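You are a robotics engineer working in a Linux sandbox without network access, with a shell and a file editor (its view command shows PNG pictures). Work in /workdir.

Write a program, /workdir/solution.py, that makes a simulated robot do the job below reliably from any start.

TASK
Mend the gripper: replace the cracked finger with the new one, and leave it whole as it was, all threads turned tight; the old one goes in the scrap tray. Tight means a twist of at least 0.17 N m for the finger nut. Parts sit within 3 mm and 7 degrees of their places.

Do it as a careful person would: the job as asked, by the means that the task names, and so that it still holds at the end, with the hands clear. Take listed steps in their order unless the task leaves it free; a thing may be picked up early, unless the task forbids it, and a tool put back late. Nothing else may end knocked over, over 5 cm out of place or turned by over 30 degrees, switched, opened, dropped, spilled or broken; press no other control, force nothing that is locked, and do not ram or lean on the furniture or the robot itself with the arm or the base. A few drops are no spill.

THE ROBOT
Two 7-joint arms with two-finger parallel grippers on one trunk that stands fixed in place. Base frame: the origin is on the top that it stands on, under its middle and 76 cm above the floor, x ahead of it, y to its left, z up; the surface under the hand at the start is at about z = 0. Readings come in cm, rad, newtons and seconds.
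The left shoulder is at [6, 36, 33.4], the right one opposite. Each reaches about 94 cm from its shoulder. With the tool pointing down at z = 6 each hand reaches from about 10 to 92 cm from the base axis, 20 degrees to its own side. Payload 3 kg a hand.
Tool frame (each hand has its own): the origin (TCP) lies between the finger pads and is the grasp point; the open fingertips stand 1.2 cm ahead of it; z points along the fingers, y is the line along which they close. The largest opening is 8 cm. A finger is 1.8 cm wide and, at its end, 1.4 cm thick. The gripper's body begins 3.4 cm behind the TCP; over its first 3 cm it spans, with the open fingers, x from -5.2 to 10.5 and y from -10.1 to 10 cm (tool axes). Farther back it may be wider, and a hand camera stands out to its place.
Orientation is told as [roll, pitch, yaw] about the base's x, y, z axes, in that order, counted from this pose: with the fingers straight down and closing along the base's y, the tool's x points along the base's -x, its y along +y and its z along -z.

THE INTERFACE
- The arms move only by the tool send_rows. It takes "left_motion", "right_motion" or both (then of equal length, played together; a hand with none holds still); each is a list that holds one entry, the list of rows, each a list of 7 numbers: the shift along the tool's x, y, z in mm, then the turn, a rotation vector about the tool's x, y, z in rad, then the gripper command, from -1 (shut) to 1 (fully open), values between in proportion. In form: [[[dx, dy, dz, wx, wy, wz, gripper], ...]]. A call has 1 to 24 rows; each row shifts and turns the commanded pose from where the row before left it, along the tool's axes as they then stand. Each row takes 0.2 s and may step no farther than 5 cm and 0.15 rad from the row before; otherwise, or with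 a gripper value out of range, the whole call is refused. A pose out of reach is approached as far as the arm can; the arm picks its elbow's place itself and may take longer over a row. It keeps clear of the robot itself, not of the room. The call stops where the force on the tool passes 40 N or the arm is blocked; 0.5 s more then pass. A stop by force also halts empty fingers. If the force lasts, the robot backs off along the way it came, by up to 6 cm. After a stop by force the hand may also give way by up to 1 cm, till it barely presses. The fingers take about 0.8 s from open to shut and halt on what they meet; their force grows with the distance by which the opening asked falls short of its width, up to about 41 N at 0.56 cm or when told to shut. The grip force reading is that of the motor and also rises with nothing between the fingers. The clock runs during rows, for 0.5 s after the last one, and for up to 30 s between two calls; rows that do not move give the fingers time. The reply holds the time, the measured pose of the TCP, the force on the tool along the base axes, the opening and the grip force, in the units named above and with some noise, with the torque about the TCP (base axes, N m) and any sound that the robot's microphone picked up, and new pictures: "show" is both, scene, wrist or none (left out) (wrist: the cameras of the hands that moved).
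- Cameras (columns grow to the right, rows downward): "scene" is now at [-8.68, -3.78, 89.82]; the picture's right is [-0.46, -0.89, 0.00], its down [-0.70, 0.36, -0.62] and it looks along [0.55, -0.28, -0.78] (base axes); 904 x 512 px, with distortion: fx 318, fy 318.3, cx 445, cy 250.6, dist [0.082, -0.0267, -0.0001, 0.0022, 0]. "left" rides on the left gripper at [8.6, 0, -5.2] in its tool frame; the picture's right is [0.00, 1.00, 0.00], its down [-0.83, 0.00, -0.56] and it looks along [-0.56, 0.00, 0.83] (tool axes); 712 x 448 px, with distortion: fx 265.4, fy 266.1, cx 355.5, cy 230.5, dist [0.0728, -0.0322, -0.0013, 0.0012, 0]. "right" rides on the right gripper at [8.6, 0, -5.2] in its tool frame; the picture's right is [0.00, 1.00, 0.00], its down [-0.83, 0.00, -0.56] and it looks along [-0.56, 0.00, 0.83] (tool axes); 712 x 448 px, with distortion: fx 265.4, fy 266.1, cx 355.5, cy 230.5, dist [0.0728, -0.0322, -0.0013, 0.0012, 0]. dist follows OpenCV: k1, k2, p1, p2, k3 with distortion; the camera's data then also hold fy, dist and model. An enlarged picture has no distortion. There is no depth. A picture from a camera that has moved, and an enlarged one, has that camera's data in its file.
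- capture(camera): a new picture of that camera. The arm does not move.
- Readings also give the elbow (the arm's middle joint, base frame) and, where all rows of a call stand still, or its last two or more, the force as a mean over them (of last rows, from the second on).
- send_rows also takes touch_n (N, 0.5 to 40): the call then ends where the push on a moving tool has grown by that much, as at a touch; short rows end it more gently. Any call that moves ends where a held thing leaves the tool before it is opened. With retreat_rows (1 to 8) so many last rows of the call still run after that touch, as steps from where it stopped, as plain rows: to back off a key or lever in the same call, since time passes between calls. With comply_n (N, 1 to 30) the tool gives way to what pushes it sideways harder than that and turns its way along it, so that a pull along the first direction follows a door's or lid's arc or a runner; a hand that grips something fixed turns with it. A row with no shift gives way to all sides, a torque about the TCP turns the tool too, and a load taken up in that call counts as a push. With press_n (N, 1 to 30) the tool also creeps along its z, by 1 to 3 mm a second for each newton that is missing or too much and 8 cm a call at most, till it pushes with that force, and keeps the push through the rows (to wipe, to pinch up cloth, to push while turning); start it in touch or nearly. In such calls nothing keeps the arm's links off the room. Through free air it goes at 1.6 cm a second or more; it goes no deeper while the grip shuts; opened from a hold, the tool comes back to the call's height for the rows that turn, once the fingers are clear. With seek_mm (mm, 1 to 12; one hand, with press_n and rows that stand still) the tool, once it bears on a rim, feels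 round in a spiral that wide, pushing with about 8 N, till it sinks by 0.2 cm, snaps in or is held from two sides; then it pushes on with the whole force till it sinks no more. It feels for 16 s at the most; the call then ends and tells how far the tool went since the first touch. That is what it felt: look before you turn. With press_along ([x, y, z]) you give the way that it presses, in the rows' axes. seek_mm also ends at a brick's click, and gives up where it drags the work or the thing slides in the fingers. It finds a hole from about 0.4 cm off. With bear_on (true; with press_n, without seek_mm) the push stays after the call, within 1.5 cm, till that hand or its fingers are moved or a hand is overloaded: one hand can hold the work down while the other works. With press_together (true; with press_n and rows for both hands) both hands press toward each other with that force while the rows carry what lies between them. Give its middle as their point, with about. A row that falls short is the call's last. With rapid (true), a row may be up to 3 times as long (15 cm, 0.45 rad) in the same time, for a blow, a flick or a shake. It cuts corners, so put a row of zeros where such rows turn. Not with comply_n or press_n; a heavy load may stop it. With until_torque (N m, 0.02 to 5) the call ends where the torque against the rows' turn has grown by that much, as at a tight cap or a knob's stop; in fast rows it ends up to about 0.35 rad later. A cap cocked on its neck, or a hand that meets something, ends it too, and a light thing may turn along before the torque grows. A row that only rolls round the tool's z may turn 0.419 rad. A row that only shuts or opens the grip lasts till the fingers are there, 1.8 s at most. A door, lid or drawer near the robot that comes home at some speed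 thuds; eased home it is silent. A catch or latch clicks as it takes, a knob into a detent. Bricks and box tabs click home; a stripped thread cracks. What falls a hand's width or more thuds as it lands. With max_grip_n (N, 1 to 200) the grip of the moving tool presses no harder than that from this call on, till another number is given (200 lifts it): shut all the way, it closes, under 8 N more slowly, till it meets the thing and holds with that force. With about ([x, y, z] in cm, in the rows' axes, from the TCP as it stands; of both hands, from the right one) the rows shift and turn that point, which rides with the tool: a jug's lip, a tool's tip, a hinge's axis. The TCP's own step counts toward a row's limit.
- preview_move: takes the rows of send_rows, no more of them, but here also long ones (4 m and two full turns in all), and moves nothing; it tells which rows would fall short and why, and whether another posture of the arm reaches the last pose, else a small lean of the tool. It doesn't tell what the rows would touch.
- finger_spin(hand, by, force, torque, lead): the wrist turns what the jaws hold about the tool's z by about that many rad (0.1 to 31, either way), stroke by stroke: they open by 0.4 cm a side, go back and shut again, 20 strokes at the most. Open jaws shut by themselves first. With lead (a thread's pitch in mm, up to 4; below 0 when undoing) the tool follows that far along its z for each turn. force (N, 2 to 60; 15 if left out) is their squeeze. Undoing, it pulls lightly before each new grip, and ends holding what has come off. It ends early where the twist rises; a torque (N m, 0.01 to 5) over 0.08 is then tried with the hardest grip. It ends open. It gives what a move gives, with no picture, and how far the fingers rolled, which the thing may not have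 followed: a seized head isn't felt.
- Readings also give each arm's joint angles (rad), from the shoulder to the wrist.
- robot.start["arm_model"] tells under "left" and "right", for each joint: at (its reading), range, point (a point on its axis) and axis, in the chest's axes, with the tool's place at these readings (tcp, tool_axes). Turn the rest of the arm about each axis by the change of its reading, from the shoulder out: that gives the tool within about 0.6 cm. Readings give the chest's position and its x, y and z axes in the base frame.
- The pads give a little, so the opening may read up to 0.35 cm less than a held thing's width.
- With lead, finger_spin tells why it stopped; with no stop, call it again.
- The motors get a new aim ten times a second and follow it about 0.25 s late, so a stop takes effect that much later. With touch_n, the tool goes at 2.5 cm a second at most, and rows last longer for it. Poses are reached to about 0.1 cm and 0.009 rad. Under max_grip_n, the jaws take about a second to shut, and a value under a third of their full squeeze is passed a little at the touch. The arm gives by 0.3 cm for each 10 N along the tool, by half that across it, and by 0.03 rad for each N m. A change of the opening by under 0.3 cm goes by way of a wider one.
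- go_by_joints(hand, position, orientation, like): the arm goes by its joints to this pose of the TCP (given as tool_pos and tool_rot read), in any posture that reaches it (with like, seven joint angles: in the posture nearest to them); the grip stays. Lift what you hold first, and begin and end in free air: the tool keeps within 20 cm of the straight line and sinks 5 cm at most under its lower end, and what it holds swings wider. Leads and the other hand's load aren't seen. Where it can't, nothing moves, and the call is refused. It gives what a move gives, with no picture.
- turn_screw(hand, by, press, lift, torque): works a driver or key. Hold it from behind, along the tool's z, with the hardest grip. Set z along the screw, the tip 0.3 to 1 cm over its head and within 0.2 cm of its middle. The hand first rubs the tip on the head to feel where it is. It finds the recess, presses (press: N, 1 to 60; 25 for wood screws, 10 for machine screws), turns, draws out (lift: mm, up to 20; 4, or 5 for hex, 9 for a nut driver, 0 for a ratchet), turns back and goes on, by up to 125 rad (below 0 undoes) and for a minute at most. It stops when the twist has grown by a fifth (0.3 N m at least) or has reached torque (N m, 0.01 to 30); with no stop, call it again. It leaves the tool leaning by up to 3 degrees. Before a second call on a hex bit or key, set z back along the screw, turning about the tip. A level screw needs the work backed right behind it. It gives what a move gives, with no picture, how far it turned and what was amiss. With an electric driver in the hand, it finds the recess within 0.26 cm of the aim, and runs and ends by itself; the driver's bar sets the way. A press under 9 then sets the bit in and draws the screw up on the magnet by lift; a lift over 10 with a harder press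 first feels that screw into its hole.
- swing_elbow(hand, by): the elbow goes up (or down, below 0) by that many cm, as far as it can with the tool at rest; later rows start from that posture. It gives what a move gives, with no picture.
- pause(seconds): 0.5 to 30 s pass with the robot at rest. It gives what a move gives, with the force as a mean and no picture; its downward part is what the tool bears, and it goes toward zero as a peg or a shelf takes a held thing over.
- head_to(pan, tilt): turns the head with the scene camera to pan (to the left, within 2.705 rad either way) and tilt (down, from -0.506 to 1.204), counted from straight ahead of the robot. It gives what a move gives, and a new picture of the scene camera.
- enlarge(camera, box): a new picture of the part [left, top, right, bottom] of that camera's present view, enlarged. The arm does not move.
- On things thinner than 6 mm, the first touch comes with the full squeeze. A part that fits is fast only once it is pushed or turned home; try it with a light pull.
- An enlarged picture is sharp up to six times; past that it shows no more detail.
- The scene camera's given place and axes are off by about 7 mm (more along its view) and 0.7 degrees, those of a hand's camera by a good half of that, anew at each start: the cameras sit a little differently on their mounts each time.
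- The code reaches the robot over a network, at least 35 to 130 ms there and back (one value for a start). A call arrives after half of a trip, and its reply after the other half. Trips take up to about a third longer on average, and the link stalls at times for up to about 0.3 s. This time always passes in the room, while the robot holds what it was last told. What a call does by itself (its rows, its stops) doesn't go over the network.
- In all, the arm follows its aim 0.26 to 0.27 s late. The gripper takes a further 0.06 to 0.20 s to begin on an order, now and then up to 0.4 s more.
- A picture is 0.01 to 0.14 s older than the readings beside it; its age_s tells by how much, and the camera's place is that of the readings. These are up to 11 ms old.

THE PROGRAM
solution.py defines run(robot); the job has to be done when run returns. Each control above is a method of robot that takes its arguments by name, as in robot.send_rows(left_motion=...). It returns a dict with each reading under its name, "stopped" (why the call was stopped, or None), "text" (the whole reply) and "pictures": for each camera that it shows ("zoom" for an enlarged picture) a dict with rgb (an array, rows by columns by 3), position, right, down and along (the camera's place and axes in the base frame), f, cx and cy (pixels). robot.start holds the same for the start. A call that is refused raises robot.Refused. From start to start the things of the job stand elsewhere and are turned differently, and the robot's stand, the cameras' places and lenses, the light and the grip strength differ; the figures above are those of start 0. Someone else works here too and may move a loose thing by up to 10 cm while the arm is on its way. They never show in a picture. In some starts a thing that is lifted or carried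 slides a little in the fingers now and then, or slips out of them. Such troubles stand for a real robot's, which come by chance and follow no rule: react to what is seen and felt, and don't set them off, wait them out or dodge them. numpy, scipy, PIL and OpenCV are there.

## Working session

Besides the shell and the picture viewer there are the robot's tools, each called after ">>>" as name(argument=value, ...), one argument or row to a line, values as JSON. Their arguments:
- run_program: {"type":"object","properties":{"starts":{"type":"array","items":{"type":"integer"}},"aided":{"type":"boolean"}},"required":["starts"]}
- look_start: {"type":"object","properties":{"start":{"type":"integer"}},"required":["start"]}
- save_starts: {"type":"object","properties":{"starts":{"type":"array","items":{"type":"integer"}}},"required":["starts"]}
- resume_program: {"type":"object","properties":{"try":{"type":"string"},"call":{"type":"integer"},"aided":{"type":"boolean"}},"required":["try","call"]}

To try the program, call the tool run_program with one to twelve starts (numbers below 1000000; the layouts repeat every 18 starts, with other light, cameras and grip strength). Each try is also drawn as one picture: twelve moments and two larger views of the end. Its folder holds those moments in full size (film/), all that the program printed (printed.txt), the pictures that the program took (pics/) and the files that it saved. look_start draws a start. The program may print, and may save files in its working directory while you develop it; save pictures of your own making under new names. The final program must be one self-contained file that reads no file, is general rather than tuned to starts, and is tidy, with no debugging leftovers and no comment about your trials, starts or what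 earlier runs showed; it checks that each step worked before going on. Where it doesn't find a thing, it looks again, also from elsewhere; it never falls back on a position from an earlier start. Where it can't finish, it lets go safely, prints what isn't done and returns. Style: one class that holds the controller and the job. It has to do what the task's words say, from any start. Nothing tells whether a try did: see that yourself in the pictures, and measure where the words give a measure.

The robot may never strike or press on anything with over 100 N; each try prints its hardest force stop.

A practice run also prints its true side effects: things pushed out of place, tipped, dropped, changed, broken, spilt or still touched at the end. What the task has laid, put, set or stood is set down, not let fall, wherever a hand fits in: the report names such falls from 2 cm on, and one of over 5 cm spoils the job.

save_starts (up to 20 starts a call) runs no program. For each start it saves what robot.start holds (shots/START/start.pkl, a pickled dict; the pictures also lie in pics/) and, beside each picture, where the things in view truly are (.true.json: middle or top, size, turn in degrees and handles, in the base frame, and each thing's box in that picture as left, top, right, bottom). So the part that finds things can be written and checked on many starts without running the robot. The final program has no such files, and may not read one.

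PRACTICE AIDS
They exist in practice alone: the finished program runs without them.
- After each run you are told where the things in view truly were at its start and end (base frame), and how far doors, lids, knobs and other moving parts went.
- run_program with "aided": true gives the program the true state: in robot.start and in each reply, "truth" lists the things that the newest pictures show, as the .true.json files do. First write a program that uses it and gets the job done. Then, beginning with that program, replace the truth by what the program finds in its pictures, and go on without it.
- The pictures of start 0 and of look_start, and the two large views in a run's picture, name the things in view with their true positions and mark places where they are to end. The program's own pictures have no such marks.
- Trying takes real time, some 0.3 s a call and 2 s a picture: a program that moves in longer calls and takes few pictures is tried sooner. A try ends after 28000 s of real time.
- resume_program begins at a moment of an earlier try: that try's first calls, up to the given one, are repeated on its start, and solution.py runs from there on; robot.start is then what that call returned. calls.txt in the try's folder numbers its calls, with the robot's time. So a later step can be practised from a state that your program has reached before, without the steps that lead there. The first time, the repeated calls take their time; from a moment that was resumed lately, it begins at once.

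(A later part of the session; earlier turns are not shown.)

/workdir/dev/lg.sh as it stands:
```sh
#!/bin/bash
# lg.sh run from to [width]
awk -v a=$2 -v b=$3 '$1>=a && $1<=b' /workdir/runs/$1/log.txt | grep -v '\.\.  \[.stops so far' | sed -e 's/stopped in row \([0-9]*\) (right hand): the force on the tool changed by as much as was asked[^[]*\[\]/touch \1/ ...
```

>>> run_program(
  starts=[100,101,102,103,104,105,106,107,108,109,110,7],
  aided=true,
)

```text
start 100: the program ran to its end; ended at 772 s after 474 calls; force stops 0; side effects: grip finger0 on the floor; picture: runs/023_start100/film.png
truly, at the start (base frame, cm): new finger middle [59.7, -34.1, 4.1], turned -131.0 degrees; clamp bar middle [57.5, -21.1, 11.1], turned 45.0 degrees; new finger middle [49.1, -29.4, 12.9], turned -135.0 degrees; clamp bar middle [47.9, -30.6, 11.1], turned 45.0 degrees; finger nut middle [59.1, -22.6, 13.3], turned 45.0 degrees; finger nut middle [55.9, -19.4, 13.3], turned 45.0 degrees; finger nut middle [49.5, -32.3, 13.3], turned 45.0 degrees; finger nut middle [46.2, -29.0, 13.3], turned 45.0 degrees; cracked finger middle [56.2, -22.3, 12.9], turned 45.0 degrees; scrap tray top [39.6, -41.7, 1.3], turned 45.0 degrees; gripper leaflet middle [28.6, -4.9, 13.3], turned 42.0 degrees; gripper middle [52.7, -25.8, 6.9], turned 45.0 degrees; scrap tray middle [39.6, -41.7, 2.4], turned 45.0 degrees; gripper service board middle [54.8, -27.9, 0.5], turned 45.0 degrees
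truly, at the end (base frame, cm): new finger middle [123.9, -39.0, -72.8], turned 118.0 degrees; clamp bar middle [68.1, -21.6, 1.5], turned 45.0 degrees; new finger middle [49.1, -29.4, 12.9], turned -135.0 degrees; clamp bar middle [47.8, -30.7, 11.1], turned 45.0 degrees; finger nut middle [74.2, -18.8, 2.5], turned -35.0 degrees; finger nut middle [68.1, -10.1, 2.5], turned -41.0 degrees; finger nut middle [49.5, -32.3, 13.3], turned 46.0 degrees; finger nut middle [46.2, -29.0, 13.3], turned 46.0 degrees; cracked finger middle [39.6, -41.5, 4.5], turned 135.0 degrees; scrap tray top [39.6, -41.8, 1.3], turned 45.0 degrees; gripper middle [52.6, -25.8, 6.9], turned 45.0 degrees; gripper service board middle [54.8, -28.0, 0.5], turned 45.0 degrees; gripper leaflet middle [28.6, -4.9, 13.3], turned 42.0 degrees; scrap tray middle [39.6, -41.8, 2.4], turned 45.0 degrees; flat wooden bar middle [45.5, 28.6, 0.8], turned 72.0 degrees; small play cup middle [36.1, 39.9, 3.0], turned 45.0 degrees
While trying to take off the clamp bar: the clamp bar was dropped on purpose.
While trying to put on the new finger: the new finger was dropped on purpose.
While trying to put on the new finger: the new finger is nowhere to be seen.
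While trying to put on the new finger: the new finger is nowhere to be seen.
While trying to put on the new finger: the new finger is nowhere to be seen.
While trying to put on the new finger: the new finger is nowhere to be seen.
Not done: put on the new finger; put on the clamp bar; put on the finger nut; put on the finger nut; tighten the new finger's nuts; tighten the other finger's nuts; check the work.

start 101: the program ran to its end; ended at 1221 s after 839 calls; force stops 0; side effects: none; picture: runs/023_start101/film.png
truly, at the start (base frame, cm): new finger middle [71.3, -22.5, 4.1], turned -139.0 degrees; clamp bar middle [57.5, -21.1, 11.1], turned 45.0 degrees; new finger middle [49.1, -29.4, 12.9], turned -135.0 degrees; clamp bar middle [47.9, -30.6, 11.1], turned 45.0 degrees; finger nut middle [59.1, -22.6, 13.3], turned 45.0 degrees; finger nut middle [55.9, -19.4, 13.3], turned 45.0 degrees; finger nut middle [49.5, -32.3, 13.3], turned 45.0 degrees; finger nut middle [46.2, -29.0, 13.3], turned 45.0 degrees; cracked finger middle [56.2, -22.3, 12.9], turned 45.0 degrees; scrap tray top [39.6, -41.7, 1.3], turned 45.0 degrees; gripper middle [52.7, -25.8, 6.9], turned 45.0 degrees; gripper leaflet middle [30.1, -3.6, 13.3], turned 37.0 degrees; scrap tray middle [39.6, -41.7, 2.4], turned 45.0 degrees; gripper service board middle [54.8, -27.9, 0.5], turned 45.0 degrees; toy eggplant middle [68.9, 15.5, 1.6], turned 54.0 degrees; small screwdriver middle [54.2, 23.9, 0.7], turned 92.0 degrees
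truly, at the end (base frame, cm): new finger middle [56.2, -22.4, 12.9], turned 45.0 degrees; clamp bar middle [57.4, -21.1, 11.1], turned 45.0 degrees; new finger middle [49.1, -29.4, 12.9], turned -135.0 degrees; clamp bar middle [47.9, -30.7, 11.1], turned 45.0 degrees; finger nut middle [59.1, -22.7, 13.3], turned 103.0 degrees; finger nut middle [55.9, -19.5, 13.3], turned 56.0 degrees; finger nut middle [49.5, -32.3, 13.3], turned 29.0 degrees; finger nut middle [46.2, -29.1, 13.3], turned 27.0 degrees; cracked finger middle [39.6, -41.8, 4.5], turned 135.0 degrees; scrap tray top [39.6, -41.8, 1.3], turned 45.0 degrees; gripper middle [52.7, -25.9, 6.9], turned 45.0 degrees; gripper service board middle [54.8, -28.0, 0.5], turned 45.0 degrees; gripper leaflet middle [30.1, -3.6, 13.3], turned 37.0 degrees; scrap tray middle [39.6, -41.8, 2.4], turned 45.0 degrees; flat wooden bar middle [45.5, 28.6, 0.8], turned 72.0 degrees; marker middle [39.9, 24.5, 0.9], turned 128.0 degrees
While trying to take off the cracked finger: the cracked finger slipped out of the hand.
While trying to take off the cracked finger: the cracked finger was dropped on purpose.
While trying to put on the new finger: the new finger was dropped on purpose.
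While trying to put on the clamp bar: the jaws missed the clamp bar.
While trying to put on the clamp bar: the clamp bar is no longer where it was.
The gripper is mended.

start 102: the program ran to its end; ended at 971 s after 628 calls; force stops 0; side effects: grip nut0 on the floor; picture: runs/023_start102/film.png
truly, at the start (base frame, cm): new finger middle [75.7, -23.8, 4.1], turned 65.0 degrees; clamp bar middle [57.5, -21.1, 11.1], turned 45.0 degrees; new finger middle [49.1, -29.4, 12.9], turned -135.0 degrees; clamp bar middle [47.9, -30.6, 11.1], turned 45.0 degrees; finger nut middle [59.1, -22.6, 13.3], turned 45.0 degrees; finger nut middle [55.9, -19.4, 13.3], turned 45.0 degrees; finger nut middle [49.5, -32.3, 13.3], turned 45.0 degrees; finger nut middle [46.2, -29.0, 13.3], turned 45.0 degrees; cracked finger middle [56.2, -22.3, 12.9], turned 45.0 degrees; scrap tray top [39.6, -41.7, 1.3], turned 45.0 degrees; scrap tray middle [39.6, -41.7, 2.4], turned 45.0 degrees; gripper middle [52.7, -25.8, 6.9], turned 45.0 degrees; toy eggplant middle [68.9, 15.5, 1.6], turned 54.0 degrees
truly, at the end (base frame, cm): new finger middle [56.1, -22.1, 12.9], turned 46.0 degrees; clamp bar middle [57.5, -20.9, 11.1], turned 46.0 degrees; new finger middle [49.1, -29.3, 12.9], turned -134.0 degrees; clamp bar middle [47.9, -30.6, 11.1], turned 46.0 degrees; finger nut middle [83.7, -43.6, -74.8], turned -105.0 degrees; finger nut middle [72.5, -14.5, 2.5], turned -85.0 degrees; finger nut middle [49.5, -32.2, 13.3], turned 46.0 degrees; finger nut middle [46.2, -29.0, 13.3], turned 46.0 degrees; cracked finger middle [39.5, -41.7, 4.5], turned 135.0 degrees; scrap tray top [39.6, -41.7, 1.3], turned 45.0 degrees; gripper middle [52.6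, -25.7, 6.9], turned 46.0 degrees; gripper service board middle [54.8, -27.9, 0.5], turned 45.0 degrees; gripper leaflet middle [27.9, -2.0, 13.3], turned 34.0 degrees; scrap tray middle [39.6, -41.7, 2.4], turned 45.0 degrees; flat wooden bar middle [45.5, 28.6, 0.8], turned 72.0 degrees; small play cup middle [36.1, 39.9, 3.0], turned 45.0 degrees
While trying to put on the new finger: the new finger was dropped on purpose.
While trying to put on the finger nut: the finger nut was dropped on purpose.
While trying to put on the finger nut: the finger nut is not on its studs.
While trying to put on the finger nut: the finger nut is not on its studs.
While trying to put on the finger nut: the finger nut is nowhere to be seen.
While trying to put on the finger nut: the finger nut is nowhere to be seen.
Not done: put on the finger nut; put on the finger nut; tighten the new finger's nuts; tighten the other finger's nuts; check the work.

start 103: the program ran to its end; ended at 1146 s after 762 calls; force stops 0; side effects: none; picture: runs/023_start103/film.png
truly, at the start (base frame, cm): new finger middle [58.1, -36.8, 4.1], turned -171.0 degrees; clamp bar middle [57.5, -21.1, 11.1], turned 45.0 degrees; new finger middle [49.1, -29.4, 12.9], turned -135.0 degrees; clamp bar middle [47.9, -30.6, 11.1], turned 45.0 degrees; finger nut middle [59.1, -22.6, 13.3], turned 45.0 degrees; finger nut middle [55.9, -19.4, 13.3], turned 45.0 degrees; finger nut middle [49.5, -32.3, 13.3], turned 45.0 degrees; finger nut middle [46.2, -29.0, 13.3], turned 45.0 degrees; cracked finger middle [56.2, -22.3, 12.9], turned 45.0 degrees; scrap tray top [39.6, -41.7, 1.3], turned 45.0 degrees; gripper middle [52.7, -25.8, 6.9], turned 45.0 degrees; toy eggplant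 middle [68.9, 15.5, 1.6], turned 54.0 degrees; scrap tray middle [39.6, -41.7, 2.4], turned 45.0 degrees; small screwdriver middle [54.2, 23.9, 0.7], turned 92.0 degrees; gripper leaflet middle [24.5, -7.0, 13.3], turned 52.0 degrees; gripper service board middle [54.8, -27.9, 0.5], turned 45.0 degrees
truly, at the end (base frame, cm): new finger middle [56.3, -22.3, 12.9], turned 45.0 degrees; clamp bar middle [57.5, -21.1, 11.1], turned 45.0 degrees; new finger middle [49.2, -29.4, 12.9], turned -135.0 degrees; clamp bar middle [47.9, -30.7, 11.1], turned 45.0 degrees; finger nut middle [59.2, -22.7, 13.3], turned 109.0 degrees; finger nut middle [55.9, -19.5, 13.3], turned 96.0 degrees; finger nut middle [49.5, -32.3, 13.3], turned 25.0 degrees; finger nut middle [46.3, -29.0, 13.3], turned 31.0 degrees; cracked finger middle [39.7, -42.0, 4.5], turned 135.0 degrees; scrap tray top [39.6, -41.8, 1.3], turned 45.0 degrees; gripper middle [52.7, -25.9, 6.9], turned 45.0 degrees; gripper service board middle [54.8, -28.0, 0.5], turned 45.0 degrees; gripper leaflet middle [24.5, -7.0, 13.3], turned 52.0 degrees; scrap tray middle [39.6, -41.8, 2.4], turned 45.0 degrees; flat wooden bar middle [45.5, 28.6, 0.8], turned 72.0 degrees; marker middle [39.9, 24.5, 0.9], turned 128.0 degrees
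While trying to put on the new finger: the new finger was dropped on purpose.
While trying to put on the clamp bar: the clamp bar was dropped on purpose.
The gripper is mended.

start 104: the program ran to its end; ended at 1183 s after 781 calls; force stops 0; side effects: none; picture: runs/023_start104/film.png
truly, at the start (base frame, cm): new finger middle [63.2, -9.9, 4.1], turned -137.0 degrees; clamp bar middle [57.4, -21.0, 11.1], turned 45.0 degrees; new finger middle [49.1, -29.4, 12.9], turned -135.0 degrees; clamp bar middle [47.9, -30.6, 11.1], turned 45.0 degrees; finger nut middle [59.1, -22.6, 13.3], turned 45.0 degrees; finger nut middle [55.9, -19.4, 13.3], turned 45.0 degrees; finger nut middle [49.5, -32.3, 13.3], turned 45.0 degrees; finger nut middle [46.2, -29.0, 13.3], turned 45.0 degrees; cracked finger middle [56.2, -22.3, 12.9], turned 45.0 degrees; scrap tray top [39.6, -41.7, 1.3], turned 45.0 degrees; gripper leaflet middle [29.8, -1.5, 13.3], turned 46.0 degrees; gripper middle [52.7, -25.8, 6.9], turned 45.0 degrees; scrap tray middle [39.6, -41.7, 2.4], turned 45.0 degrees; gripper service board middle [54.8, -27.9, 0.5], turned 45.0 degrees; toy eggplant middle [68.9, 15.5, 1.6], turned 54.0 degrees; small screwdriver middle [54.2, 23.9, 0.7], turned 92.0 degrees
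truly, at the end (base frame, cm): new finger middle [56.1, -22.2, 12.9], turned 45.0 degrees; clamp bar middle [57.4, -21.0, 11.1], turned 46.0 degrees; new finger middle [49.1, -29.4, 12.9], turned -135.0 degrees; clamp bar middle [47.8, -30.6, 11.1], turned 45.0 degrees; finger nut middle [59.0, -22.6, 13.3], turned 95.0 degrees; finger nut middle [55.7, -19.3, 13.3], turned -134.0 degrees; finger nut middle [49.4, -32.3, 13.3], turned 26.0 degrees; finger nut middle [46.1, -29.0, 13.3], turned 29.0 degrees; cracked finger middle [39.7, -41.8, 4.5], turned 45.0 degrees; scrap tray top [39.5, -41.7, 1.3], turned 45.0 degrees; gripper middle [52.6, -25.8, 6.9], turned 45.0 degrees; gripper service board middle [54.7, -28.0, 0.5], turned 45.0 degrees; gripper leaflet middle [29.8, -1.5, 13.3], turned 46.0 degrees; scrap tray middle [39.5, -41.7, 2.4], turned 45.0 degrees; flat wooden bar middle [45.5, 28.6, 0.8], turned 72.0 degrees; small play cup middle [36.1, 39.9, 3.0], turned 45.0 degrees
While trying to take off the finger nut: the finger nut slipped out of the hand.
While trying to take off the cracked finger: the cracked finger was dropped on purpose.
While trying to put on the clamp bar: the clamp bar was dropped on purpose.
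The gripper is mended.

start 105: the program ran to its end; ended at 616 s after 382 calls; force stops 0; side effects: none; picture: runs/023_start105/film.png
truly, at the start (base frame, cm): new finger middle [66.0, -31.9, 4.1], turned -109.0 degrees; clamp bar middle [57.5, -21.1, 11.1], turned 45.0 degrees; new finger middle [49.1, -29.4, 12.9], turned -135.0 degrees; clamp bar middle [47.9, -30.6, 11.1], turned 45.0 degrees; finger nut middle [59.1, -22.6, 13.3], turned 45.0 degrees; finger nut middle [55.9, -19.4, 13.3], turned 45.0 degrees; finger nut middle [49.5, -32.3, 13.3], turned 45.0 degrees; finger nut middle [46.2, -29.0, 13.3], turned 45.0 degrees; cracked finger middle [56.2, -22.3, 12.9], turned 45.0 degrees; scrap tray top [39.6, -41.7, 1.3], turned 45.0 degrees; gripper leaflet middle [26.8, -1.5, 13.3], turned 32.0 degrees; gripper middle [52.7, -25.8, 6.9], turned 45.0 degrees; scrap tray middle [39.6, -41.7, 2.4], turned 45.0 degrees; small screwdriver middle [54.2, 23.9, 0.7], turned 92.0 degrees; marker middle [39.9, 24.5, 0.9], turned 128.0 degrees; toy eggplant middle [68.9, 15.5, 1.6], turned 54.0 degrees
truly, at the end (base frame, cm): new finger middle [57.3, -33.8, 4.3], turned 25.0 degrees; clamp bar middle [62.5, -7.4, 1.5], turned 90.0 degrees; new finger middle [49.1, -29.3, 12.9], turned -135.0 degrees; clamp bar middle [47.9, -30.6, 11.1], turned 45.0 degrees; finger nut middle [68.4, -10.2, 2.5], turned -38.0 degrees; finger nut middle [73.9, -18.6, 2.5], turned -39.0 degrees; finger nut middle [49.5, -32.2, 13.3], turned 45.0 degrees; finger nut middle [46.2, -29.0, 13.3], turned 45.0 degrees; cracked finger middle [39.4, -41.7, 4.5], turned 135.0 degrees; scrap tray top [39.6, -41.7, 1.3], turned 45.0 degrees; gripper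 middle [52.6, -25.8, 6.9], turned 45.0 degrees; gripper service board middle [54.8, -27.9, 0.5], turned 45.0 degrees; scrap tray middle [39.6, -41.7, 2.4], turned 45.0 degrees; gripper leaflet middle [26.8, -1.5, 13.3], turned 32.0 degrees; flat wooden bar middle [45.5, 28.6, 0.8], turned 72.0 degrees; small play cup middle [36.1, 39.9, 3.0], turned 45.0 degrees
While trying to take off the cracked finger: the cracked finger was dropped on purpose.
While trying to put on the new finger: the new finger was dropped on purpose.
While trying to put on the new finger: the hand cannot get at the new finger.
While trying to put on the new finger: the hand cannot get at the new finger.
While trying to put on the new finger: the hand cannot get at the new finger.
While trying to put on the new finger: the hand cannot get at the new finger.
Not done: put on the new finger; put on the clamp bar; put on the finger nut; put on the finger nut; tighten the new finger's nuts; tighten the other finger's nuts; check the work.

start 106: the program ran to its end; ended at 1509 s after 1034 calls; force stops 0; side effects: none; picture: runs/023_start106/film.png
truly, at the start (base frame, cm): new finger middle [65.9, -15.9, 4.1], turned -66.0 degrees; clamp bar middle [57.5, -21.1, 11.1], turned 45.0 degrees; new finger middle [49.1, -29.4, 12.9], turned -135.0 degrees; clamp bar middle [47.9, -30.6, 11.1], turned 45.0 degrees; finger nut middle [59.1, -22.6, 13.3], turned 45.0 degrees; finger nut middle [55.9, -19.4, 13.3], turned 45.0 degrees; finger nut middle [49.5, -32.3, 13.3], turned 45.0 degrees; finger nut middle [46.2, -29.0, 13.3], turned 45.0 degrees; cracked finger middle [56.2, -22.3, 12.9], turned 45.0 degrees; scrap tray top [39.6, -41.7, 1.3], turned 45.0 degrees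; gripper leaflet middle [41.7, -3.5, 13.3], turned 44.0 degrees; gripper middle [52.7, -25.8, 6.9], turned 45.0 degrees; scrap tray middle [39.6, -41.7, 2.4], turned 45.0 degrees; small screwdriver middle [54.2, 23.9, 0.7], turned 92.0 degrees; marker middle [39.9, 24.5, 0.9], turned 128.0 degrees; toy eggplant middle [68.9, 15.5, 1.6], turned 54.0 degrees
truly, at the end (base frame, cm): new finger middle [55.9, -21.9, 12.9], turned 48.0 degrees; clamp bar middle [57.1, -20.6, 11.1], turned 48.0 degrees; new finger middle [49.1, -29.3, 12.9], turned -132.0 degrees; clamp bar middle [47.9, -30.6, 11.1], turned 48.0 degrees; finger nut middle [58.8, -22.1, 13.3], turned 117.0 degrees; finger nut middle [55.4, -19.0, 13.3], turned 111.0 degrees; finger nut middle [49.6, -32.2, 13.3], turned 30.0 degrees; finger nut middle [46.2, -29.1, 13.3], turned 28.0 degrees; cracked finger middle [39.6, -41.6, 4.5], turned -135.0 degrees; scrap tray top [39.6, -41.8, 1.3], turned 45.0 degrees; gripper middle [52.5, -25.6, 6.9], turned 48.0 degrees; gripper leaflet middle [41.7, -3.5, 13.3], turned 44.0 degrees; gripper service board middle [54.8, -28.0, 0.5], turned 45.0 degrees; scrap tray middle [39.6, -41.8, 2.4], turned 45.0 degrees; flat wooden bar middle [45.5, 28.6, 0.8], turned 72.0 degrees; small play cup middle [36.1, 39.9, 3.0], turned 45.0 degrees
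While trying to take off the finger nut: the finger nut slipped out of the hand.
While trying to take off the finger nut: a nut does not come off.
While trying to take off the cracked finger: the cracked finger was dropped on purpose.
While trying to put on the new finger: the new finger was dropped on purpose.
While trying to put on the finger nut: the finger nut was dropped on purpose.
While trying to put on the finger nut: the finger nut sticks on the studs.
The gripper is mended.

start 107: the program ran to its end; ended at 1406 s after 916 calls; force stops 0; side effects: none; picture: runs/023_start107/film.png
truly, at the start (base frame, cm): new finger middle [82.1, -17.6, 4.1], turned -151.0 degrees; clamp bar middle [57.5, -21.1, 11.1], turned 45.0 degrees; new finger middle [49.1, -29.4, 12.9], turned -135.0 degrees; clamp bar middle [47.9, -30.6, 11.1], turned 45.0 degrees; finger nut middle [59.1, -22.6, 13.3], turned 45.0 degrees; finger nut middle [55.9, -19.4, 13.3], turned 45.0 degrees; finger nut middle [49.5, -32.3, 13.3], turned 45.0 degrees; finger nut middle [46.2, -29.0, 13.3], turned 45.0 degrees; cracked finger middle [56.2, -22.3, 12.9], turned 45.0 degrees; scrap tray top [39.6, -41.7, 1.3], turned 45.0 degrees; scrap tray middle [39.6, -41.7, 2.4], turned 45.0 degrees; gripper leaflet middle [27.0, -5.9, 13.3], turned 48.0 degrees; gripper middle [52.7, -25.8, 6.9], turned 45.0 degrees; gripper service board middle [54.8, -27.9, 0.5], turned 45.0 degrees; small screwdriver middle [54.2, 23.9, 0.7], turned 92.0 degrees; marker middle [39.9, 24.5, 0.9], turned 128.0 degrees
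truly, at the end (base frame, cm): new finger middle [56.0, -22.3, 12.9], turned 46.0 degrees; clamp bar middle [57.3, -20.8, 11.1], turned 46.0 degrees; new finger middle [49.0, -29.3, 12.9], turned -135.0 degrees; clamp bar middle [47.7, -30.6, 11.1], turned 45.0 degrees; finger nut middle [58.9, -22.6, 13.3], turned 81.0 degrees; finger nut middle [55.7, -19.3, 13.3], turned -26.0 degrees; finger nut middle [49.4, -32.2, 13.3], turned 28.0 degrees; finger nut middle [46.1, -29.0, 13.3], turned 26.0 degrees; cracked finger middle [39.6, -41.5, 4.5], turned 135.0 degrees; scrap tray top [39.5, -41.7, 1.3], turned 45.0 degrees; gripper middle [52.5, -25.8, 6.9], turned 45.0 degrees; gripper service board middle [54.7, -27.9, 0.5], turned 45.0 degrees; gripper leaflet middle [27.0, -5.9, 13.3], turned 48.0 degrees; scrap tray middle [39.5, -41.7, 2.4], turned 45.0 degrees; flat wooden bar middle [45.5, 28.6, 0.8], turned 72.0 degrees; small play cup middle [36.1, 39.9, 3.0], turned 45.0 degrees
While trying to take off the finger nut: the finger nut slipped out of the hand.
While trying to take off the finger nut: the finger nut was dropped on purpose.
While trying to take off the finger nut: the finger nut slipped out of the hand.
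While trying to take off the finger nut: the finger nut slipped out of the hand.
While trying to put on the clamp bar: the clamp bar was dropped on purpose.
While trying to put on the finger nut: the finger nut slipped out of the hand.
While trying to put on the finger nut: the finger nut slipped out of the hand.
The gripper is mended.

start 108: the program ran to its end; ended at 641 s after 392 calls; force stops 0; side effects: grip worn was dropped, not set down; picture: runs/023_start108/film.png
truly, at the start (base frame, cm): new finger middle [65.5, -36.1, 4.1], turned -168.0 degrees; clamp bar middle [57.5, -21.1, 11.1], turned 45.0 degrees; new finger middle [49.1, -29.4, 12.9], turned -135.0 degrees; clamp bar middle [47.9, -30.6, 11.1], turned 45.0 degrees; finger nut middle [59.1, -22.6, 13.3], turned 45.0 degrees; finger nut middle [55.9, -19.4, 13.3], turned 45.0 degrees; finger nut middle [49.5, -32.3, 13.3], turned 45.0 degrees; finger nut middle [46.2, -29.0, 13.3], turned 45.0 degrees; cracked finger middle [56.2, -22.3, 12.9], turned 45.0 degrees; scrap tray top [39.6, -41.7, 1.3], turned 45.0 degrees; scrap tray middle [39.6, -41.7, 2.4], turned 45.0 degrees; gripper leaflet middle [27.4, -4.5, 13.3], turned 30.0 degrees; gripper middle [52.7, -25.8, 6.9], turned 45.0 degrees; gripper service board middle [54.8, -27.9, 0.5], turned 45.0 degrees
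truly, at the end (base frame, cm): new finger middle [65.4, -36.0, 4.1], turned -168.0 degrees; clamp bar middle [69.4, -25.7, 1.5], turned 45.0 degrees; new finger middle [49.1, -29.3, 12.9], turned -134.0 degrees; clamp bar middle [47.9, -30.6, 11.1], turned 46.0 degrees; finger nut middle [73.9, -18.6, 2.5], turned -34.0 degrees; finger nut middle [65.4, -10.2, 2.5], turned -9.0 degrees; finger nut middle [49.5, -32.2, 13.3], turned 46.0 degrees; finger nut middle [46.2, -29.0, 13.3], turned 46.0 degrees; cracked finger middle [41.9, -45.9, 4.7], turned 133.0 degrees; scrap tray top [39.6, -41.8, 1.3], turned 45.0 degrees; gripper middle [52.6, -25.7, 6.9], turned 46.0 degrees; gripper service board middle [54.8, -27.9, 0.5], turned 45.0 degrees; gripper leaflet middle [27.4, -4.5, 13.3], turned 30.0 degrees; scrap tray middle [39.6, -41.8, 2.4], turned 45.0 degrees; flat wooden bar middle [45.5, 28.6, 0.8], turned 72.0 degrees; small play cup middle [36.1, 39.9, 3.0], turned 45.0 degrees
While trying to take off the finger nut: the finger nut slipped out of the hand.
While trying to take off the finger nut: the finger nut is no longer where it was.
While trying to take off the finger nut: the finger nut slipped out of the hand.
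While trying to take off the finger nut: the finger nut was dropped on purpose.
While trying to take off the cracked finger: the cracked finger was dropped on purpose.
While trying to take off the cracked finger: the hand cannot get at the cracked finger.
While trying to take off the cracked finger: the hand cannot get at the cracked finger.
While trying to take off the cracked finger: the hand cannot get at the cracked finger.
While trying to take off the cracked finger: the hand cannot get at the cracked finger.
Not done: take off the cracked finger; put on the new finger; put on the clamp bar; put on the finger nut; put on the finger nut; tighten the new finger's nuts; tighten the other finger's nuts; check the work.

start 109: the program ran to its end; ended at 612 s after 382 calls; force stops 0; side effects: none; picture: runs/023_start109/film.png
truly, at the start (base frame, cm): new finger middle [75.5, -12.8, 4.1], turned -9.0 degrees; clamp bar middle [57.5, -21.1, 11.1], turned 45.0 degrees; new finger middle [49.1, -29.4, 12.9], turned -135.0 degrees; clamp bar middle [47.9, -30.6, 11.1], turned 45.0 degrees; finger nut middle [59.1, -22.6, 13.3], turned 45.0 degrees; finger nut middle [55.9, -19.4, 13.3], turned 45.0 degrees; finger nut middle [49.5, -32.3, 13.3], turned 45.0 degrees; finger nut middle [46.2, -29.0, 13.3], turned 45.0 degrees; cracked finger middle [56.2, -22.3, 12.9], turned 45.0 degrees; scrap tray top [39.6, -41.7, 1.3], turned 45.0 degrees; scrap tray middle [39.6, -41.7, 2.4], turned 45.0 degrees; gripper middle [52.7, -25.8, 6.9], turned 45.0 degrees; gripper service board middle [54.8, -27.9, 0.5], turned 45.0 degrees; gripper leaflet middle [28.8, -5.3, 13.3], turned 56.0 degrees
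truly, at the end (base frame, cm): new finger middle [62.7, -17.0, 4.7], turned 52.0 degrees; clamp bar middle [66.6, -14.2, 1.5], turned -179.0 degrees; new finger middle [49.1, -29.3, 12.9], turned -135.0 degrees; clamp bar middle [47.9, -30.6, 11.1], turned 45.0 degrees; finger nut middle [64.0, -6.0, 2.5], turned -36.0 degrees; finger nut middle [73.9, -21.6, 2.5], turned -83.0 degrees; finger nut middle [49.5, -32.2, 13.3], turned 46.0 degrees; finger nut middle [46.2, -28.9, 13.3], turned 46.0 degrees; cracked finger middle [39.5, -41.6, 4.5], turned 135.0 degrees; scrap tray top [39.6, -41.7, 1.3], turned 45.0 degrees; gripper middle [52.6, -25.7, 6.9], turned 45.0 degrees; gripper service board middle [54.8, -27.9, 0.5], turned 45.0 degrees; gripper leaflet middle [28.8, -5.3, 13.3], turned 56.0 degrees; scrap tray middle [39.6, -41.7, 2.4], turned 45.0 degrees; flat wooden bar middle [45.5, 28.6, 0.8], turned 72.0 degrees; small play cup middle [36.1, 39.9, 3.0], turned 45.0 degrees
While trying to take off the cracked finger: the cracked finger was dropped on purpose.
While trying to put on the new finger: the new finger was dropped on purpose.
While trying to put on the new finger: the hand cannot get at the new finger.
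While trying to put on the new finger: the hand cannot get at the new finger.
While trying to put on the new finger: the hand cannot get at the new finger.
While trying to put on the new finger: the hand cannot get at the new finger.
Not done: put on the new finger; put on the clamp bar; put on the finger nut; put on the finger nut; tighten the new finger's nuts; tighten the other finger's nuts; check the work.

start 110: the program ran to its end; ended at 747 s after 437 calls; force stops 0; side effects: none; picture: runs/023_start110/film.png
truly, at the start (base frame, cm): new finger middle [77.1, -10.9, 4.1], turned 9.0 degrees; clamp bar middle [57.5, -21.1, 11.1], turned 45.0 degrees; new finger middle [49.1, -29.4, 12.9], turned -135.0 degrees; clamp bar middle [47.9, -30.6, 11.1], turned 45.0 degrees; finger nut middle [59.1, -22.6, 13.3], turned 45.0 degrees; finger nut middle [55.9, -19.4, 13.3], turned 45.0 degrees; finger nut middle [49.5, -32.3, 13.3], turned 45.0 degrees; finger nut middle [46.2, -29.0, 13.3], turned 45.0 degrees; cracked finger middle [56.2, -22.3, 12.9], turned 45.0 degrees; scrap tray top [39.6, -41.7, 1.3], turned 45.0 degrees; gripper leaflet middle [42.3, -3.7, 13.3], turned 45.0 degrees; scrap tray middle [39.6, -41.7, 2.4], turned 45.0 degrees; gripper middle [52.7, -25.8, 6.9], turned 45.0 degrees; gripper service board middle [54.8, -27.9, 0.5], turned 45.0 degrees
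truly, at the end (base frame, cm): new finger middle [56.1, -22.1, 12.9], turned 46.0 degrees; clamp bar middle [63.3, -21.1, 1.5], turned -100.0 degrees; new finger middle [49.2, -29.3, 12.9], turned -134.0 degrees; clamp bar middle [47.9, -30.5, 11.1], turned 46.0 degrees; finger nut middle [65.4, -7.6, 2.5], turned -36.0 degrees; finger nut middle [74.0, -21.7, 2.5], turned -86.0 degrees; finger nut middle [49.6, -32.1, 13.3], turned 46.0 degrees; finger nut middle [46.3, -28.9, 13.3], turned 46.0 degrees; cracked finger middle [39.7, -42.0, 4.5], turned 135.0 degrees; scrap tray top [39.6, -41.7, 1.3], turned 45.0 degrees; gripper middle [52.6, -25.7, 6.9], turned 46.0 degrees; gripper leaflet middle [42.3, -3.7, 13.3], turned 45.0 degrees; gripper service board middle [54.8, -27.9, 0.5], turned 45.0 degrees; scrap tray middle [39.6, -41.7, 2.4], turned 45.0 degrees; flat wooden bar middle [45.5, 28.6, 0.8], turned 72.0 degrees; small play cup middle [36.1, 39.9, 3.0], turned 45.0 degrees
While trying to take off the cracked finger: the cracked finger was dropped on purpose.
While trying to put on the clamp bar: the clamp bar was dropped on purpose.
While trying to put on the clamp bar: the hand cannot get at the clamp bar.
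While trying to put on the clamp bar: the hand cannot get at the clamp bar.
While trying to put on the clamp bar: the hand cannot get at the clamp bar.
While trying to put on the clamp bar: the hand cannot get at the clamp bar.
Not done: put on the clamp bar; put on the finger nut; put on the finger nut; tighten the new finger's nuts; tighten the other finger's nuts; check the work.

start 7: the program ran to its end; ended at 640 s after 383 calls; force stops 0; side effects: none; picture: runs/023_start7/film.png
truly, at the start (base frame, cm): new finger middle [65.8, -17.9, 4.1], turned 147.0 degrees; clamp bar middle [57.5, -21.1, 11.1], turned 45.0 degrees; new finger middle [49.1, -29.4, 12.9], turned -135.0 degrees; clamp bar middle [47.9, -30.6, 11.1], turned 45.0 degrees; finger nut middle [59.1, -22.6, 13.3], turned 45.0 degrees; finger nut middle [55.9, -19.4, 13.3], turned 45.0 degrees; finger nut middle [49.5, -32.3, 13.3], turned 45.0 degrees; finger nut middle [46.2, -29.0, 13.3], turned 45.0 degrees; cracked finger middle [56.2, -22.3, 12.9], turned 45.0 degrees; scrap tray top [39.6, -41.7, 1.3], turned 45.0 degrees; scrap tray middle [39.6, -41.7, 2.4], turned 45.0 degrees; gripper leaflet middle [22.4, -5.6, 13.3], turned 41.0 degrees; gripper middle [52.7, -25.8, 6.9], turned 45.0 degrees; gripper service board middle [54.8, -27.9, 0.5], turned 45.0 degrees
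truly, at the end (base frame, cm): new finger middle [64.0, -11.1, 3.1], turned -78.0 degrees; clamp bar middle [68.6, -26.9, 1.5], turned 135.0 degrees; new finger middle [49.1, -29.3, 12.9], turned -134.0 degrees; clamp bar middle [47.8, -30.6, 11.1], turned 46.0 degrees; finger nut middle [76.7, -18.7, 2.5], turned -36.0 degrees; finger nut middle [63.9, -6.0, 2.5], turned -42.0 degrees; finger nut middle [49.5, -32.2, 13.3], turned 46.0 degrees; finger nut middle [46.2, -29.0, 13.3], turned 46.0 degrees; cracked finger middle [39.5, -41.8, 4.5], turned 135.0 degrees; scrap tray top [39.6, -41.7, 1.3], turned 45.0 degrees; gripper middle [52.6, -25.8, 6.9], turned 46.0 degrees; gripper service board middle [54.8, -27.9, 0.5], turned 45.0 degrees; scrap tray middle [39.6, -41.7, 2.4], turned 45.0 degrees; flat wooden bar middle [45.5, 28.6, 0.8], turned 72.0 degrees; small play cup middle [36.1, 39.9, 3.0], turned 45.0 degrees; gripper leaflet middle [22.4, -5.6, 13.3], turned 41.0 degrees
While trying to take off the cracked finger: the cracked finger was dropped on purpose.
While trying to put on the new finger: the new finger was dropped on purpose.
While trying to put on the new finger: the hand cannot get at the new finger.
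While trying to put on the new finger: the hand cannot get at the new finger.
While trying to put on the new finger: the hand cannot get at the new finger.
While trying to put on the new finger: the hand cannot get at the new finger.
Not done: put on the new finger; put on the clamp bar; put on the finger nut; put on the finger nut; tighten the new finger's nuts; tighten the other finger's nuts; check the work.
```

```bash
cd /workdir; for s in 100 101 102 103 104 105 106 107 108 109 110 7; do echo "== $s"; grep "INJECT\|TROUBLE\|FOUND" runs/023_start$s/log.txt | grep -v "scrap tray\|on purpose" | tail -n +2 | sed 's/np.float64//g; s/  */ /g; s/TROUBLE \(take off\|put on\) the//' | cut -c1-125 | awk '!(/cannot get|nowhere/ && seen[$NF]++)'; done
```

```text
== 100
 384.6 INJECT clamp bar [14. -7.9 -0.4]
 409.7 FOUND clamp bar loose [ 68. -21.53 1.41] [ 68.01 -21.54 0.81 45.2 0.49 -1.31]
 536.7 INJECT new finger [ 3.7 -1. 9.9]
 596.4  new finger the new finger is nowhere to be seen
== 101
 406.9  cracked finger the cracked finger slipped out of the hand
 424.8 FOUND cracked finger mounted [ 56.23 -22.42 11.83] [ 57.52 -21.13 9.65 45.17 -0.52 -0.05]
 454.6 INJECT cracked finger [-4.9 -0.3 9.9]
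 475.1 FOUND cracked finger loose [ 49.08 -30.06 17.63] [ 49.65 -27.93 15.84 83.4 -11.04 -8.4 ]
 553.3 INJECT new finger [5. 0. 6.7]
 572.5 FOUND new finger mounted [ 56.25 -22.35 11.78] [ 57.53 -21.07 9.59 44.75 -0.58 0.2 ]
 614.9  clamp bar the jaws missed the clamp bar
 637.6 FOUND clamp bar loose [ 58.09 -38.38 1.99] [ 57.49 -38.39 1.99 5.99 89.39 5.61]
 652.6  clamp bar the clamp bar is no longer where it was
 671.7 FOUND clamp bar loose [ 58.1 -38.42 1.45] [ 58.08 -38.42 0.85 0.4 2.49 0.04]
== 102
 469.4 INJECT new finger [ 15.6 -12.9 5.1]
 490.3 FOUND new finger loose [ 72.72 -23.45 3.06] [ 73.57 -21.86 0.86 61.8 -0.19 0.15]
 636.2 INJECT finger nut [14.5 -1.3 4.2]
 663.3 FOUND finger nut loose [ 63.57 -16.12 2.72] [ 63.58 -16.12 0.92 7.21 -0.36 -0.16]
 711.4  finger nut the finger nut is not on its studs
 734.0 FOUND finger nut loose [ 73. -24.45 1.98] [ 74.58 -25.2 1.56 159.85 76.37 4.99]
 867.1  finger nut the finger nut is not on its studs
 915.9  finger nut the finger nut is nowhere to be seen
== 103
 470.9 INJECT new finger [-1.9 -7.7 9.9]
 492.1 FOUND new finger loose [ 63.32 -27.61 3.05] [ 64.2 -26.03 0.86 60.35 -0.16 0.3 ]
 579.6 INJECT clamp bar [11. -7.2 3.4]
 602.4 FOUND clamp bar loose [ 65.72 -23.14 1.55] [ 65.71 -23.15 0.95 45.1 1.57 -0.32]
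== 104
 318.6  finger nut the finger nut slipped out of the hand
 337.5 FOUND finger nut loose [ 63.52 -18.05 2.08] [ 62.19 -16.89 1.7 -19.84 76.99 20.68]
 462.7 INJECT cracked finger [-4.9 -0.4 9.8]
 484.2 FOUND cracked finger loose [ 49.06 -29.73 17.71] [ 49.63 -27.58 15.94 83.2 -11.8 -8.01]
 615.3 INJECT clamp bar [ 3.9 -3.9 5.1]
 641.4 FOUND clamp bar loose [ 65.35 -30.66 1.51] [ 65.33 -30.68 0.91 30.02 2.15 -0.12]
== 105
 412.7 INJECT cracked finger [-5.1 -0.1 9.9]
 434.4 FOUND cracked finger loose [ 48.91 -29.75 17.64] [ 49.42 -27.6 15.86 84.72 -11.3 -8.11]
 507.4 INJECT new finger [ 5.7 -6.7 6.2]
 528.6 FOUND new finger loose [ 56.88 -32.78 4.18] [ 57.04 -30.3 5.54 24.89 -56.22 83.84]
 541.1  new finger the hand cannot get at the new finger
== 106
 187.8  finger nut the finger nut slipped out of the hand
 206.0 FOUND finger nut loose [ 77.8 -17.25 2.74] [ 77.82 -17.26 0.94 29.28 -0.42 -0.45]
 414.8  finger nut a nut does not come off
 555.9 INJECT cracked finger [-6. -0. 9.9]
 575.9 FOUND cracked finger loose [ 48.38 -30.58 17.51] [ 48.73 -28.43 15.67 89.56 -9.9 -8.65]
 668.5 INJECT new finger [ 5. -0. 8.7]
 740.3 FOUND new finger loose [ 54.87 -22.97 13.24] [ 56.72 -20.89 12.66 48.56 -38.96 -0.13]
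 1081.0 INJECT finger nut [6.7 2.3 5.8]
 1142.2 FOUND finger nut loose [ 55.23 -18.8 14.44] [ 54.99 -18.31 12.72 32.02 -1.9 17.3 ]
 1168.3 FOUND finger nut loose [ 55.19 -18.8 14.5 ] [ 54.92 -18.33 12.78 -52.6 17.3 2.12]
 1168.3  finger nut the finger nut sticks on the studs
== 107
 322.2  finger nut the finger nut slipped out of the hand
 340.3 FOUND finger nut loose [ 63.48 -17.08 2.06] [ 63.32 -15.29 2.03 -17.48 87.59 67.38]
 416.1 INJECT finger nut [22. 7.8 -1.9]
 439.6 FOUND finger nut loose [62.39 -4.63 2.05] [ 62.5 -6.43 2.02 37.81 88.41 -55.9 ]
 486.9 FOUND finger nut loose [63.7 -3.6 2.64] [63.7 -3.61 0.84 -9.76 -0.17 -0.21]
 500.6  finger nut the finger nut slipped out of the hand
 523.7 FOUND finger nut loose [64.2 -4.82 2.68] [64.21 -4.82 0.88 -5.81 -0.19 0.06]
 537.8  finger nut the finger nut slipped out of the hand
 558.3 FOUND finger nut loose [66.43 -8.59 2.7 ] [66.44 -8.58 0.9 8.83 -0.46 -0. ]
 783.0 INJECT clamp bar [20.1 5.9 -0.1]
 804.7 FOUND clamp bar loose [62.15 -7.11 1.35] [62.17 -7.01 0.76 90.13 -9.96 -2.33]
 889.4  finger nut the finger nut slipped out of the hand
 910.9 FOUND finger nut loose [ 67.71 -10.52 2.71] [ 67.73 -10.52 0.91 31.76 -0.46 -0.14]
 935.7  finger nut the finger nut slipped out of the hand
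 952.9 FOUND finger nut loose [ 67.79 -10.53 2.66] [ 67.82 -10.54 0.86 14.8 -0.68 -0.62]
== 108
 314.2  finger nut the finger nut slipped out of the hand
 334.9 FOUND finger nut loose [ 68.01 -10.19 2.58] [ 68.03 -10.17 0.78 -7.32 -0.66 0.61]
 339.1  finger nut the finger nut is no longer where it was
 359.5 FOUND finger nut loose [ 73.75 -13.11 1.91] [ 75.35 -13.93 1.97 48.08 82.52 -104.87]
 380.0  finger nut the finger nut slipped out of the hand
 401.6 FOUND finger nut loose [ 70.01 -12.24 2.19] [ 70.01 -12.24 3.99 -153.43 -0.02 179.94]
 455.0 INJECT finger nut [21.9 3.5 -2.2]
 478.6 FOUND finger nut loose [65.71 -7.7 1.92] [ 67.47 -7.69 1.53 -176.19 77.5 3.64]
 595.8 INJECT cracked finger [-18.3 -1.4 9.7]
 622.8 FOUND cracked finger loose [ 42.42 -45.09 4.55] [ 43.17 -42.71 5.91 133.64 -56.24 -83.7 ]
 622.8  cracked finger the hand cannot get at the cracked finger
== 109
 412.9 INJECT cracked finger [-5.1 -0.3 9.8]
 434.9 FOUND cracked finger loose [ 48.97 -29.77 17.6 ] [ 49.49 -27.62 15.82 84.72 -11.2 -8.45]
 503.5 INJECT new finger [15.2 -3.9 5.5]
 526.9 FOUND new finger loose [ 62.86 -16.93 3.65] [ 64.43 -15.47 1.79 51.44 -9.16 -8.12]
 538.9  new finger the hand cannot get at the new finger
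== 110
 442.2 INJECT cracked finger [-20.5 -1.8 1.4]
 470.6 FOUND cracked finger loose [ 39.79 -41.75 3.52] [ 38.51 -40.49 1.32 135.72 0. -0.26]
 604.1 INJECT clamp bar [10. -1.8 4.6]
 631.8 FOUND clamp bar loose [ 63.23 -21.06 2.13] [ 63.13 -21. 1.54 80.72 -4.8 10.66]
 642.4  clamp bar the hand cannot get at the clamp bar
== 7
 416.4 INJECT cracked finger [-20.7 -1.7 1.5]
 445.2 FOUND cracked finger loose [ 38.65 -41.28 3.46] [ 37.41 -39.95 1.27 132.78 -0.46 0.1 ]
 509.3 INJECT new finger [ 9.5 -0.8 6.6]
 535.7 FOUND new finger loose [ 63.03 -11.33 3.47] [ 61.37 -13.51 4.24 -78.36 -0.14 -110.55]
 547.9  new finger the hand cannot get at the new finger
```

```bash
cd /workdir && dev/lg.sh 023_start107 486 540 200 | grep -v "shows\|search\|guesses" | head -40; dev/lg.sh 023_start107 875 890 200; dev/lg.sh 023_start107 922 936 200; echo; dev/lg.sh 023_start104 308 319 200;  dev/lg.sh 023_start106 178 188 200;  dev/lg.sh 023_start108 305 315 200
```

```text
 486.9 refine finger nut [63.7 -3.61 0.84 -9.76 -0.17 -0.21] mid [63.7 -3.6 2.64] tilt 0 moved [-0. 0.01 -0.07 -0. -0. -0.02] support 0.92
 486.9 refine finger nut [ 63.7 -3.82 4.92 -151.76 2.53 174.24] mid [63.68 -3.63 3.13] tilt 174 moved [-0.01 0.01 -0.27 -0.04 0.02 0.02] support 0.51
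 486.9 refine finger nut [ 64.74 -4.38 5.25 -53.68 34.34 170.47] mid [63.91 -3.75 3.79] tilt 145 moved [ 0.2 -0.14 0.62 -0.02 0.08 -0.07] support 0.48
 486.9 confirm finger nut 0.91
 486.9 FOUND finger nut loose [63.7 -3.6 2.64] [63.7 -3.61 0.84 -9.76 -0.17 -0.21]
 486.9 plan finger nut 0.76 grasp [0. 0. 3. 0. 0. 0.] 2.3 tool [63.69 -3.6 3.84 35.24 0.02 -0.27]
 490.3 refine finger nut [63.7 -3.62 0.85 29.29 -0.01 -0.13] mid [63.69 -3.62 2.65] tilt 0 moved [-0. -0.02 0. 0. 0. -0.1 ] support 0.94
 496.5 approach 3 [ 0.01 0.07 -0.04] q3 -0.045
 497.9 shut finger nut 2.28 23.5 [1.2, 0.0, -0.4]
 500.6 TRUE finger nut (64.3, -4.9, 2.5, -116.0, 0)
 500.6 .. stopped in row 11 (right hand): the held thing left the tool; the commanded pose is now the measured one [] [0.6, -3.3, 0.1]
 500.6 TROUBLE take off the finger nut the finger nut slipped out of the hand
 500.6 STEP take off the finger nut
 523.7 refine finger nut [64.21 -4.82 0.88 -5.81 -0.19 0.06] mid [64.2 -4.82 2.68] tilt 0 moved [-0. 0.01 -0.06 0. -0. -0.1 ] support 0.89
 523.7 refine finger nut [ 64.19 -4.95 4.91 -169.15 0.74 174.67] mid [64.18 -4.78 3.11] tilt 175 moved [-0.02 0.08 -0.36 -0.06 0.01 0.01] support 0.48
 523.7 refine finger nut [ 63.09 -5.58 5.45 -156.19 33.5 174.38] mid [63.92 -5.02 3.96] tilt 146 moved [-0.27 -0.21 0.76 -0.05 0.05 0.04] support 0.47
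 523.7 confirm finger nut 0.89
 523.7 FOUND finger nut loose [64.2 -4.82 2.68] [64.21 -4.82 0.88 -5.81 -0.19 0.06]
 523.7 plan finger nut 0.75 grasp [0. 0. 3. 0. 0. 0.] 2.3 tool [64.2 -4.82 3.88 39.19 -0.17 -0.09]
 527.1 refine finger nut [64.21 -4.84 0.88 44.52 -0.22 -0. ] mid [64.21 -4.84 2.68] tilt 0 moved [ 0. -0.02 0. 0. 0. 0.09] support 0.96
 533.5 approach 3 [ 0.02 0.01 -0.01] q3 -0.063
 534.8 shut finger nut 2.29 23.3 [-0.1, 0.0, 0.1]
 537.8 TRUE finger nut (66.5, -8.6, 2.5, -137.0, 0)
 537.8 .. stopped in row 7 (right hand): the held thing left the tool; the commanded pose is now the measured one [] [0.3, -0.7, -0.6]
 537.8 TROUBLE take off the finger nut the finger nut slipped out of the hand
 537.8 STEP take off the finger nut
 875.6 inspect 1 [0.009 0. 0.034 0.004] support 0.86 [ 0. -0.04 -0. 0. 0.06 0.04 0.03 0. ]
 875.6 plan finger nut 0.02 grasp [0. 0. 3. 0. 0. 0.] 2.3 tool [ 68.33 -10.38 3.82 -61.27 -0.2 0.03]
 879.6 refine finger nut [ 68.35 -10.34 0.84 -53.85 -0.17 0.01] mid [ 68.34 -10.33 2.64] tilt 0 moved [0.01 0.05 0.02 0. 0. 0.13] support 0.97
 885.7 approach 3 [ 0.09 -0. -0.04] q3 -0.372
 887.1 shut finger nut 2.33 23.9 [-1.2, 0.4, -0.3]
 889.4 TRUE finger nut (67.8, -10.6, 2.5, -45.0, 0)
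 889.4 .. stopped in row 9 (right hand): the held thing left the tool; the commanded pose is now the measured one [] [0.7, -1.0, 1.4]
 889.4 TROUBLE put on the finger nut the finger nut slipped out of the hand
 889.4 STEP put on the finger nut
 922.6 inspect 1 [-0.004 -0.01 -0.015 -0.001] support 0.86 [-0. -0.05 -0. 0. 0.07 0.03 -0.01 0. ]
 922.6 plan finger nut 0.03 grasp [0. 0. 3. 0. 0. 0.] 2.3 tool [ 67.7 -10.53 3.91 -170.74 0.48 -0.05]
 926.1 refine finger nut [ 67.76 -10.52 0.89 -178.39 0.28 -0.13] mid [ 67.75 -10.53 2.69] tilt 0 moved [ 0.04 -0. -0.02 0. 0. -0.13] support 0.94
 932.3 approach 3 [-0.03 0.01 -0.05] q3 -0.175
 933.7 shut finger nut 2.29 24.3 [1.1, 0.1, 0.1]
 935.7 .. stopped in row 7 (right hand): the held thing left the tool; the commanded pose is now the measured one [] [0.3, -0.4, 2.0]
 935.7 TROUBLE put on the finger nut the finger nut slipped out of the hand
 935.7 STEP put on the finger nut

 314.7 TRUE finger nut (55.7, -19.3, 14.1, -12.0, 1)
 314.7 stroke 9 [-0.01 0.03 0.15] [0.4, 0.7, 0.4] [-0.01, 0.01, -0.03] 2.3
 316.1 TRUE finger nut (55.6, -19.4, 15.0, -12.0, 1)
 318.6 TRUE finger nut (63.4, -18.0, 2.0, -34.0, 78)
 318.6 .. stopped in row 10 (right hand): the held thing left the tool; the commanded pose is now the measured one ['heard: thud'] [0.1, 0.3, 0.1]
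 318.6 TROUBLE take off the finger nut the finger nut slipped out of the hand
 318.6 STEP take off the finger nut
 182.8 TRUE finger nut (59.1, -22.6, 14.1, -11.0, 0)
 182.8 stroke 9 [-0.04 0.06 0.04] [0.6, -1.1, 0.4] [-0.03, 0.0, 0.0] 2.28
 184.2 TRUE finger nut (59.1, -22.7, 15.1, -11.0, 0)
 187.8 TRUE finger nut (77.9, -17.2, 2.5, -34.0, 0)
 187.8 .. ['heard: thud'] [0.6, -0.3, 0.0]
 187.8 TROUBLE take off the finger nut the finger nut slipped out of the hand
 187.8 STEP take off the finger nut
 308.0 TRUE finger nut (68.3, -10.1, 10.7, -36.0, 0)
 308.9 hold finger nut [ 0.04 -0.02 0.1 0.01 -0.04 0.14] support 0.5 w 2.28
 308.9 hold finger nut [ 0.17 0.03 1.53 0.01 -28.72 -0.05] support 0.21 w 2.28
 308.9 carry finger nut goal [ 68.16 -10.23 0.8 179.62 0. 0. ] tool [ 68.12 -10.26 3.9 179.63 0.04 0.14]
 310.7 TRUE finger nut (68.2, -10.2, 10.3, -36.0, 0)
 314.2 TRUE finger nut (68.1, -10.3, 2.5, -35.0, 0)
 314.2 .. stopped in row 15 (right hand): the held thing left the tool; the commanded pose is now the measured one [] [-0.1, 0.6, -0.2]
 314.2 TROUBLE take off the finger nut the finger nut slipped out of the hand
 314.2 STEP take off the finger nut
```

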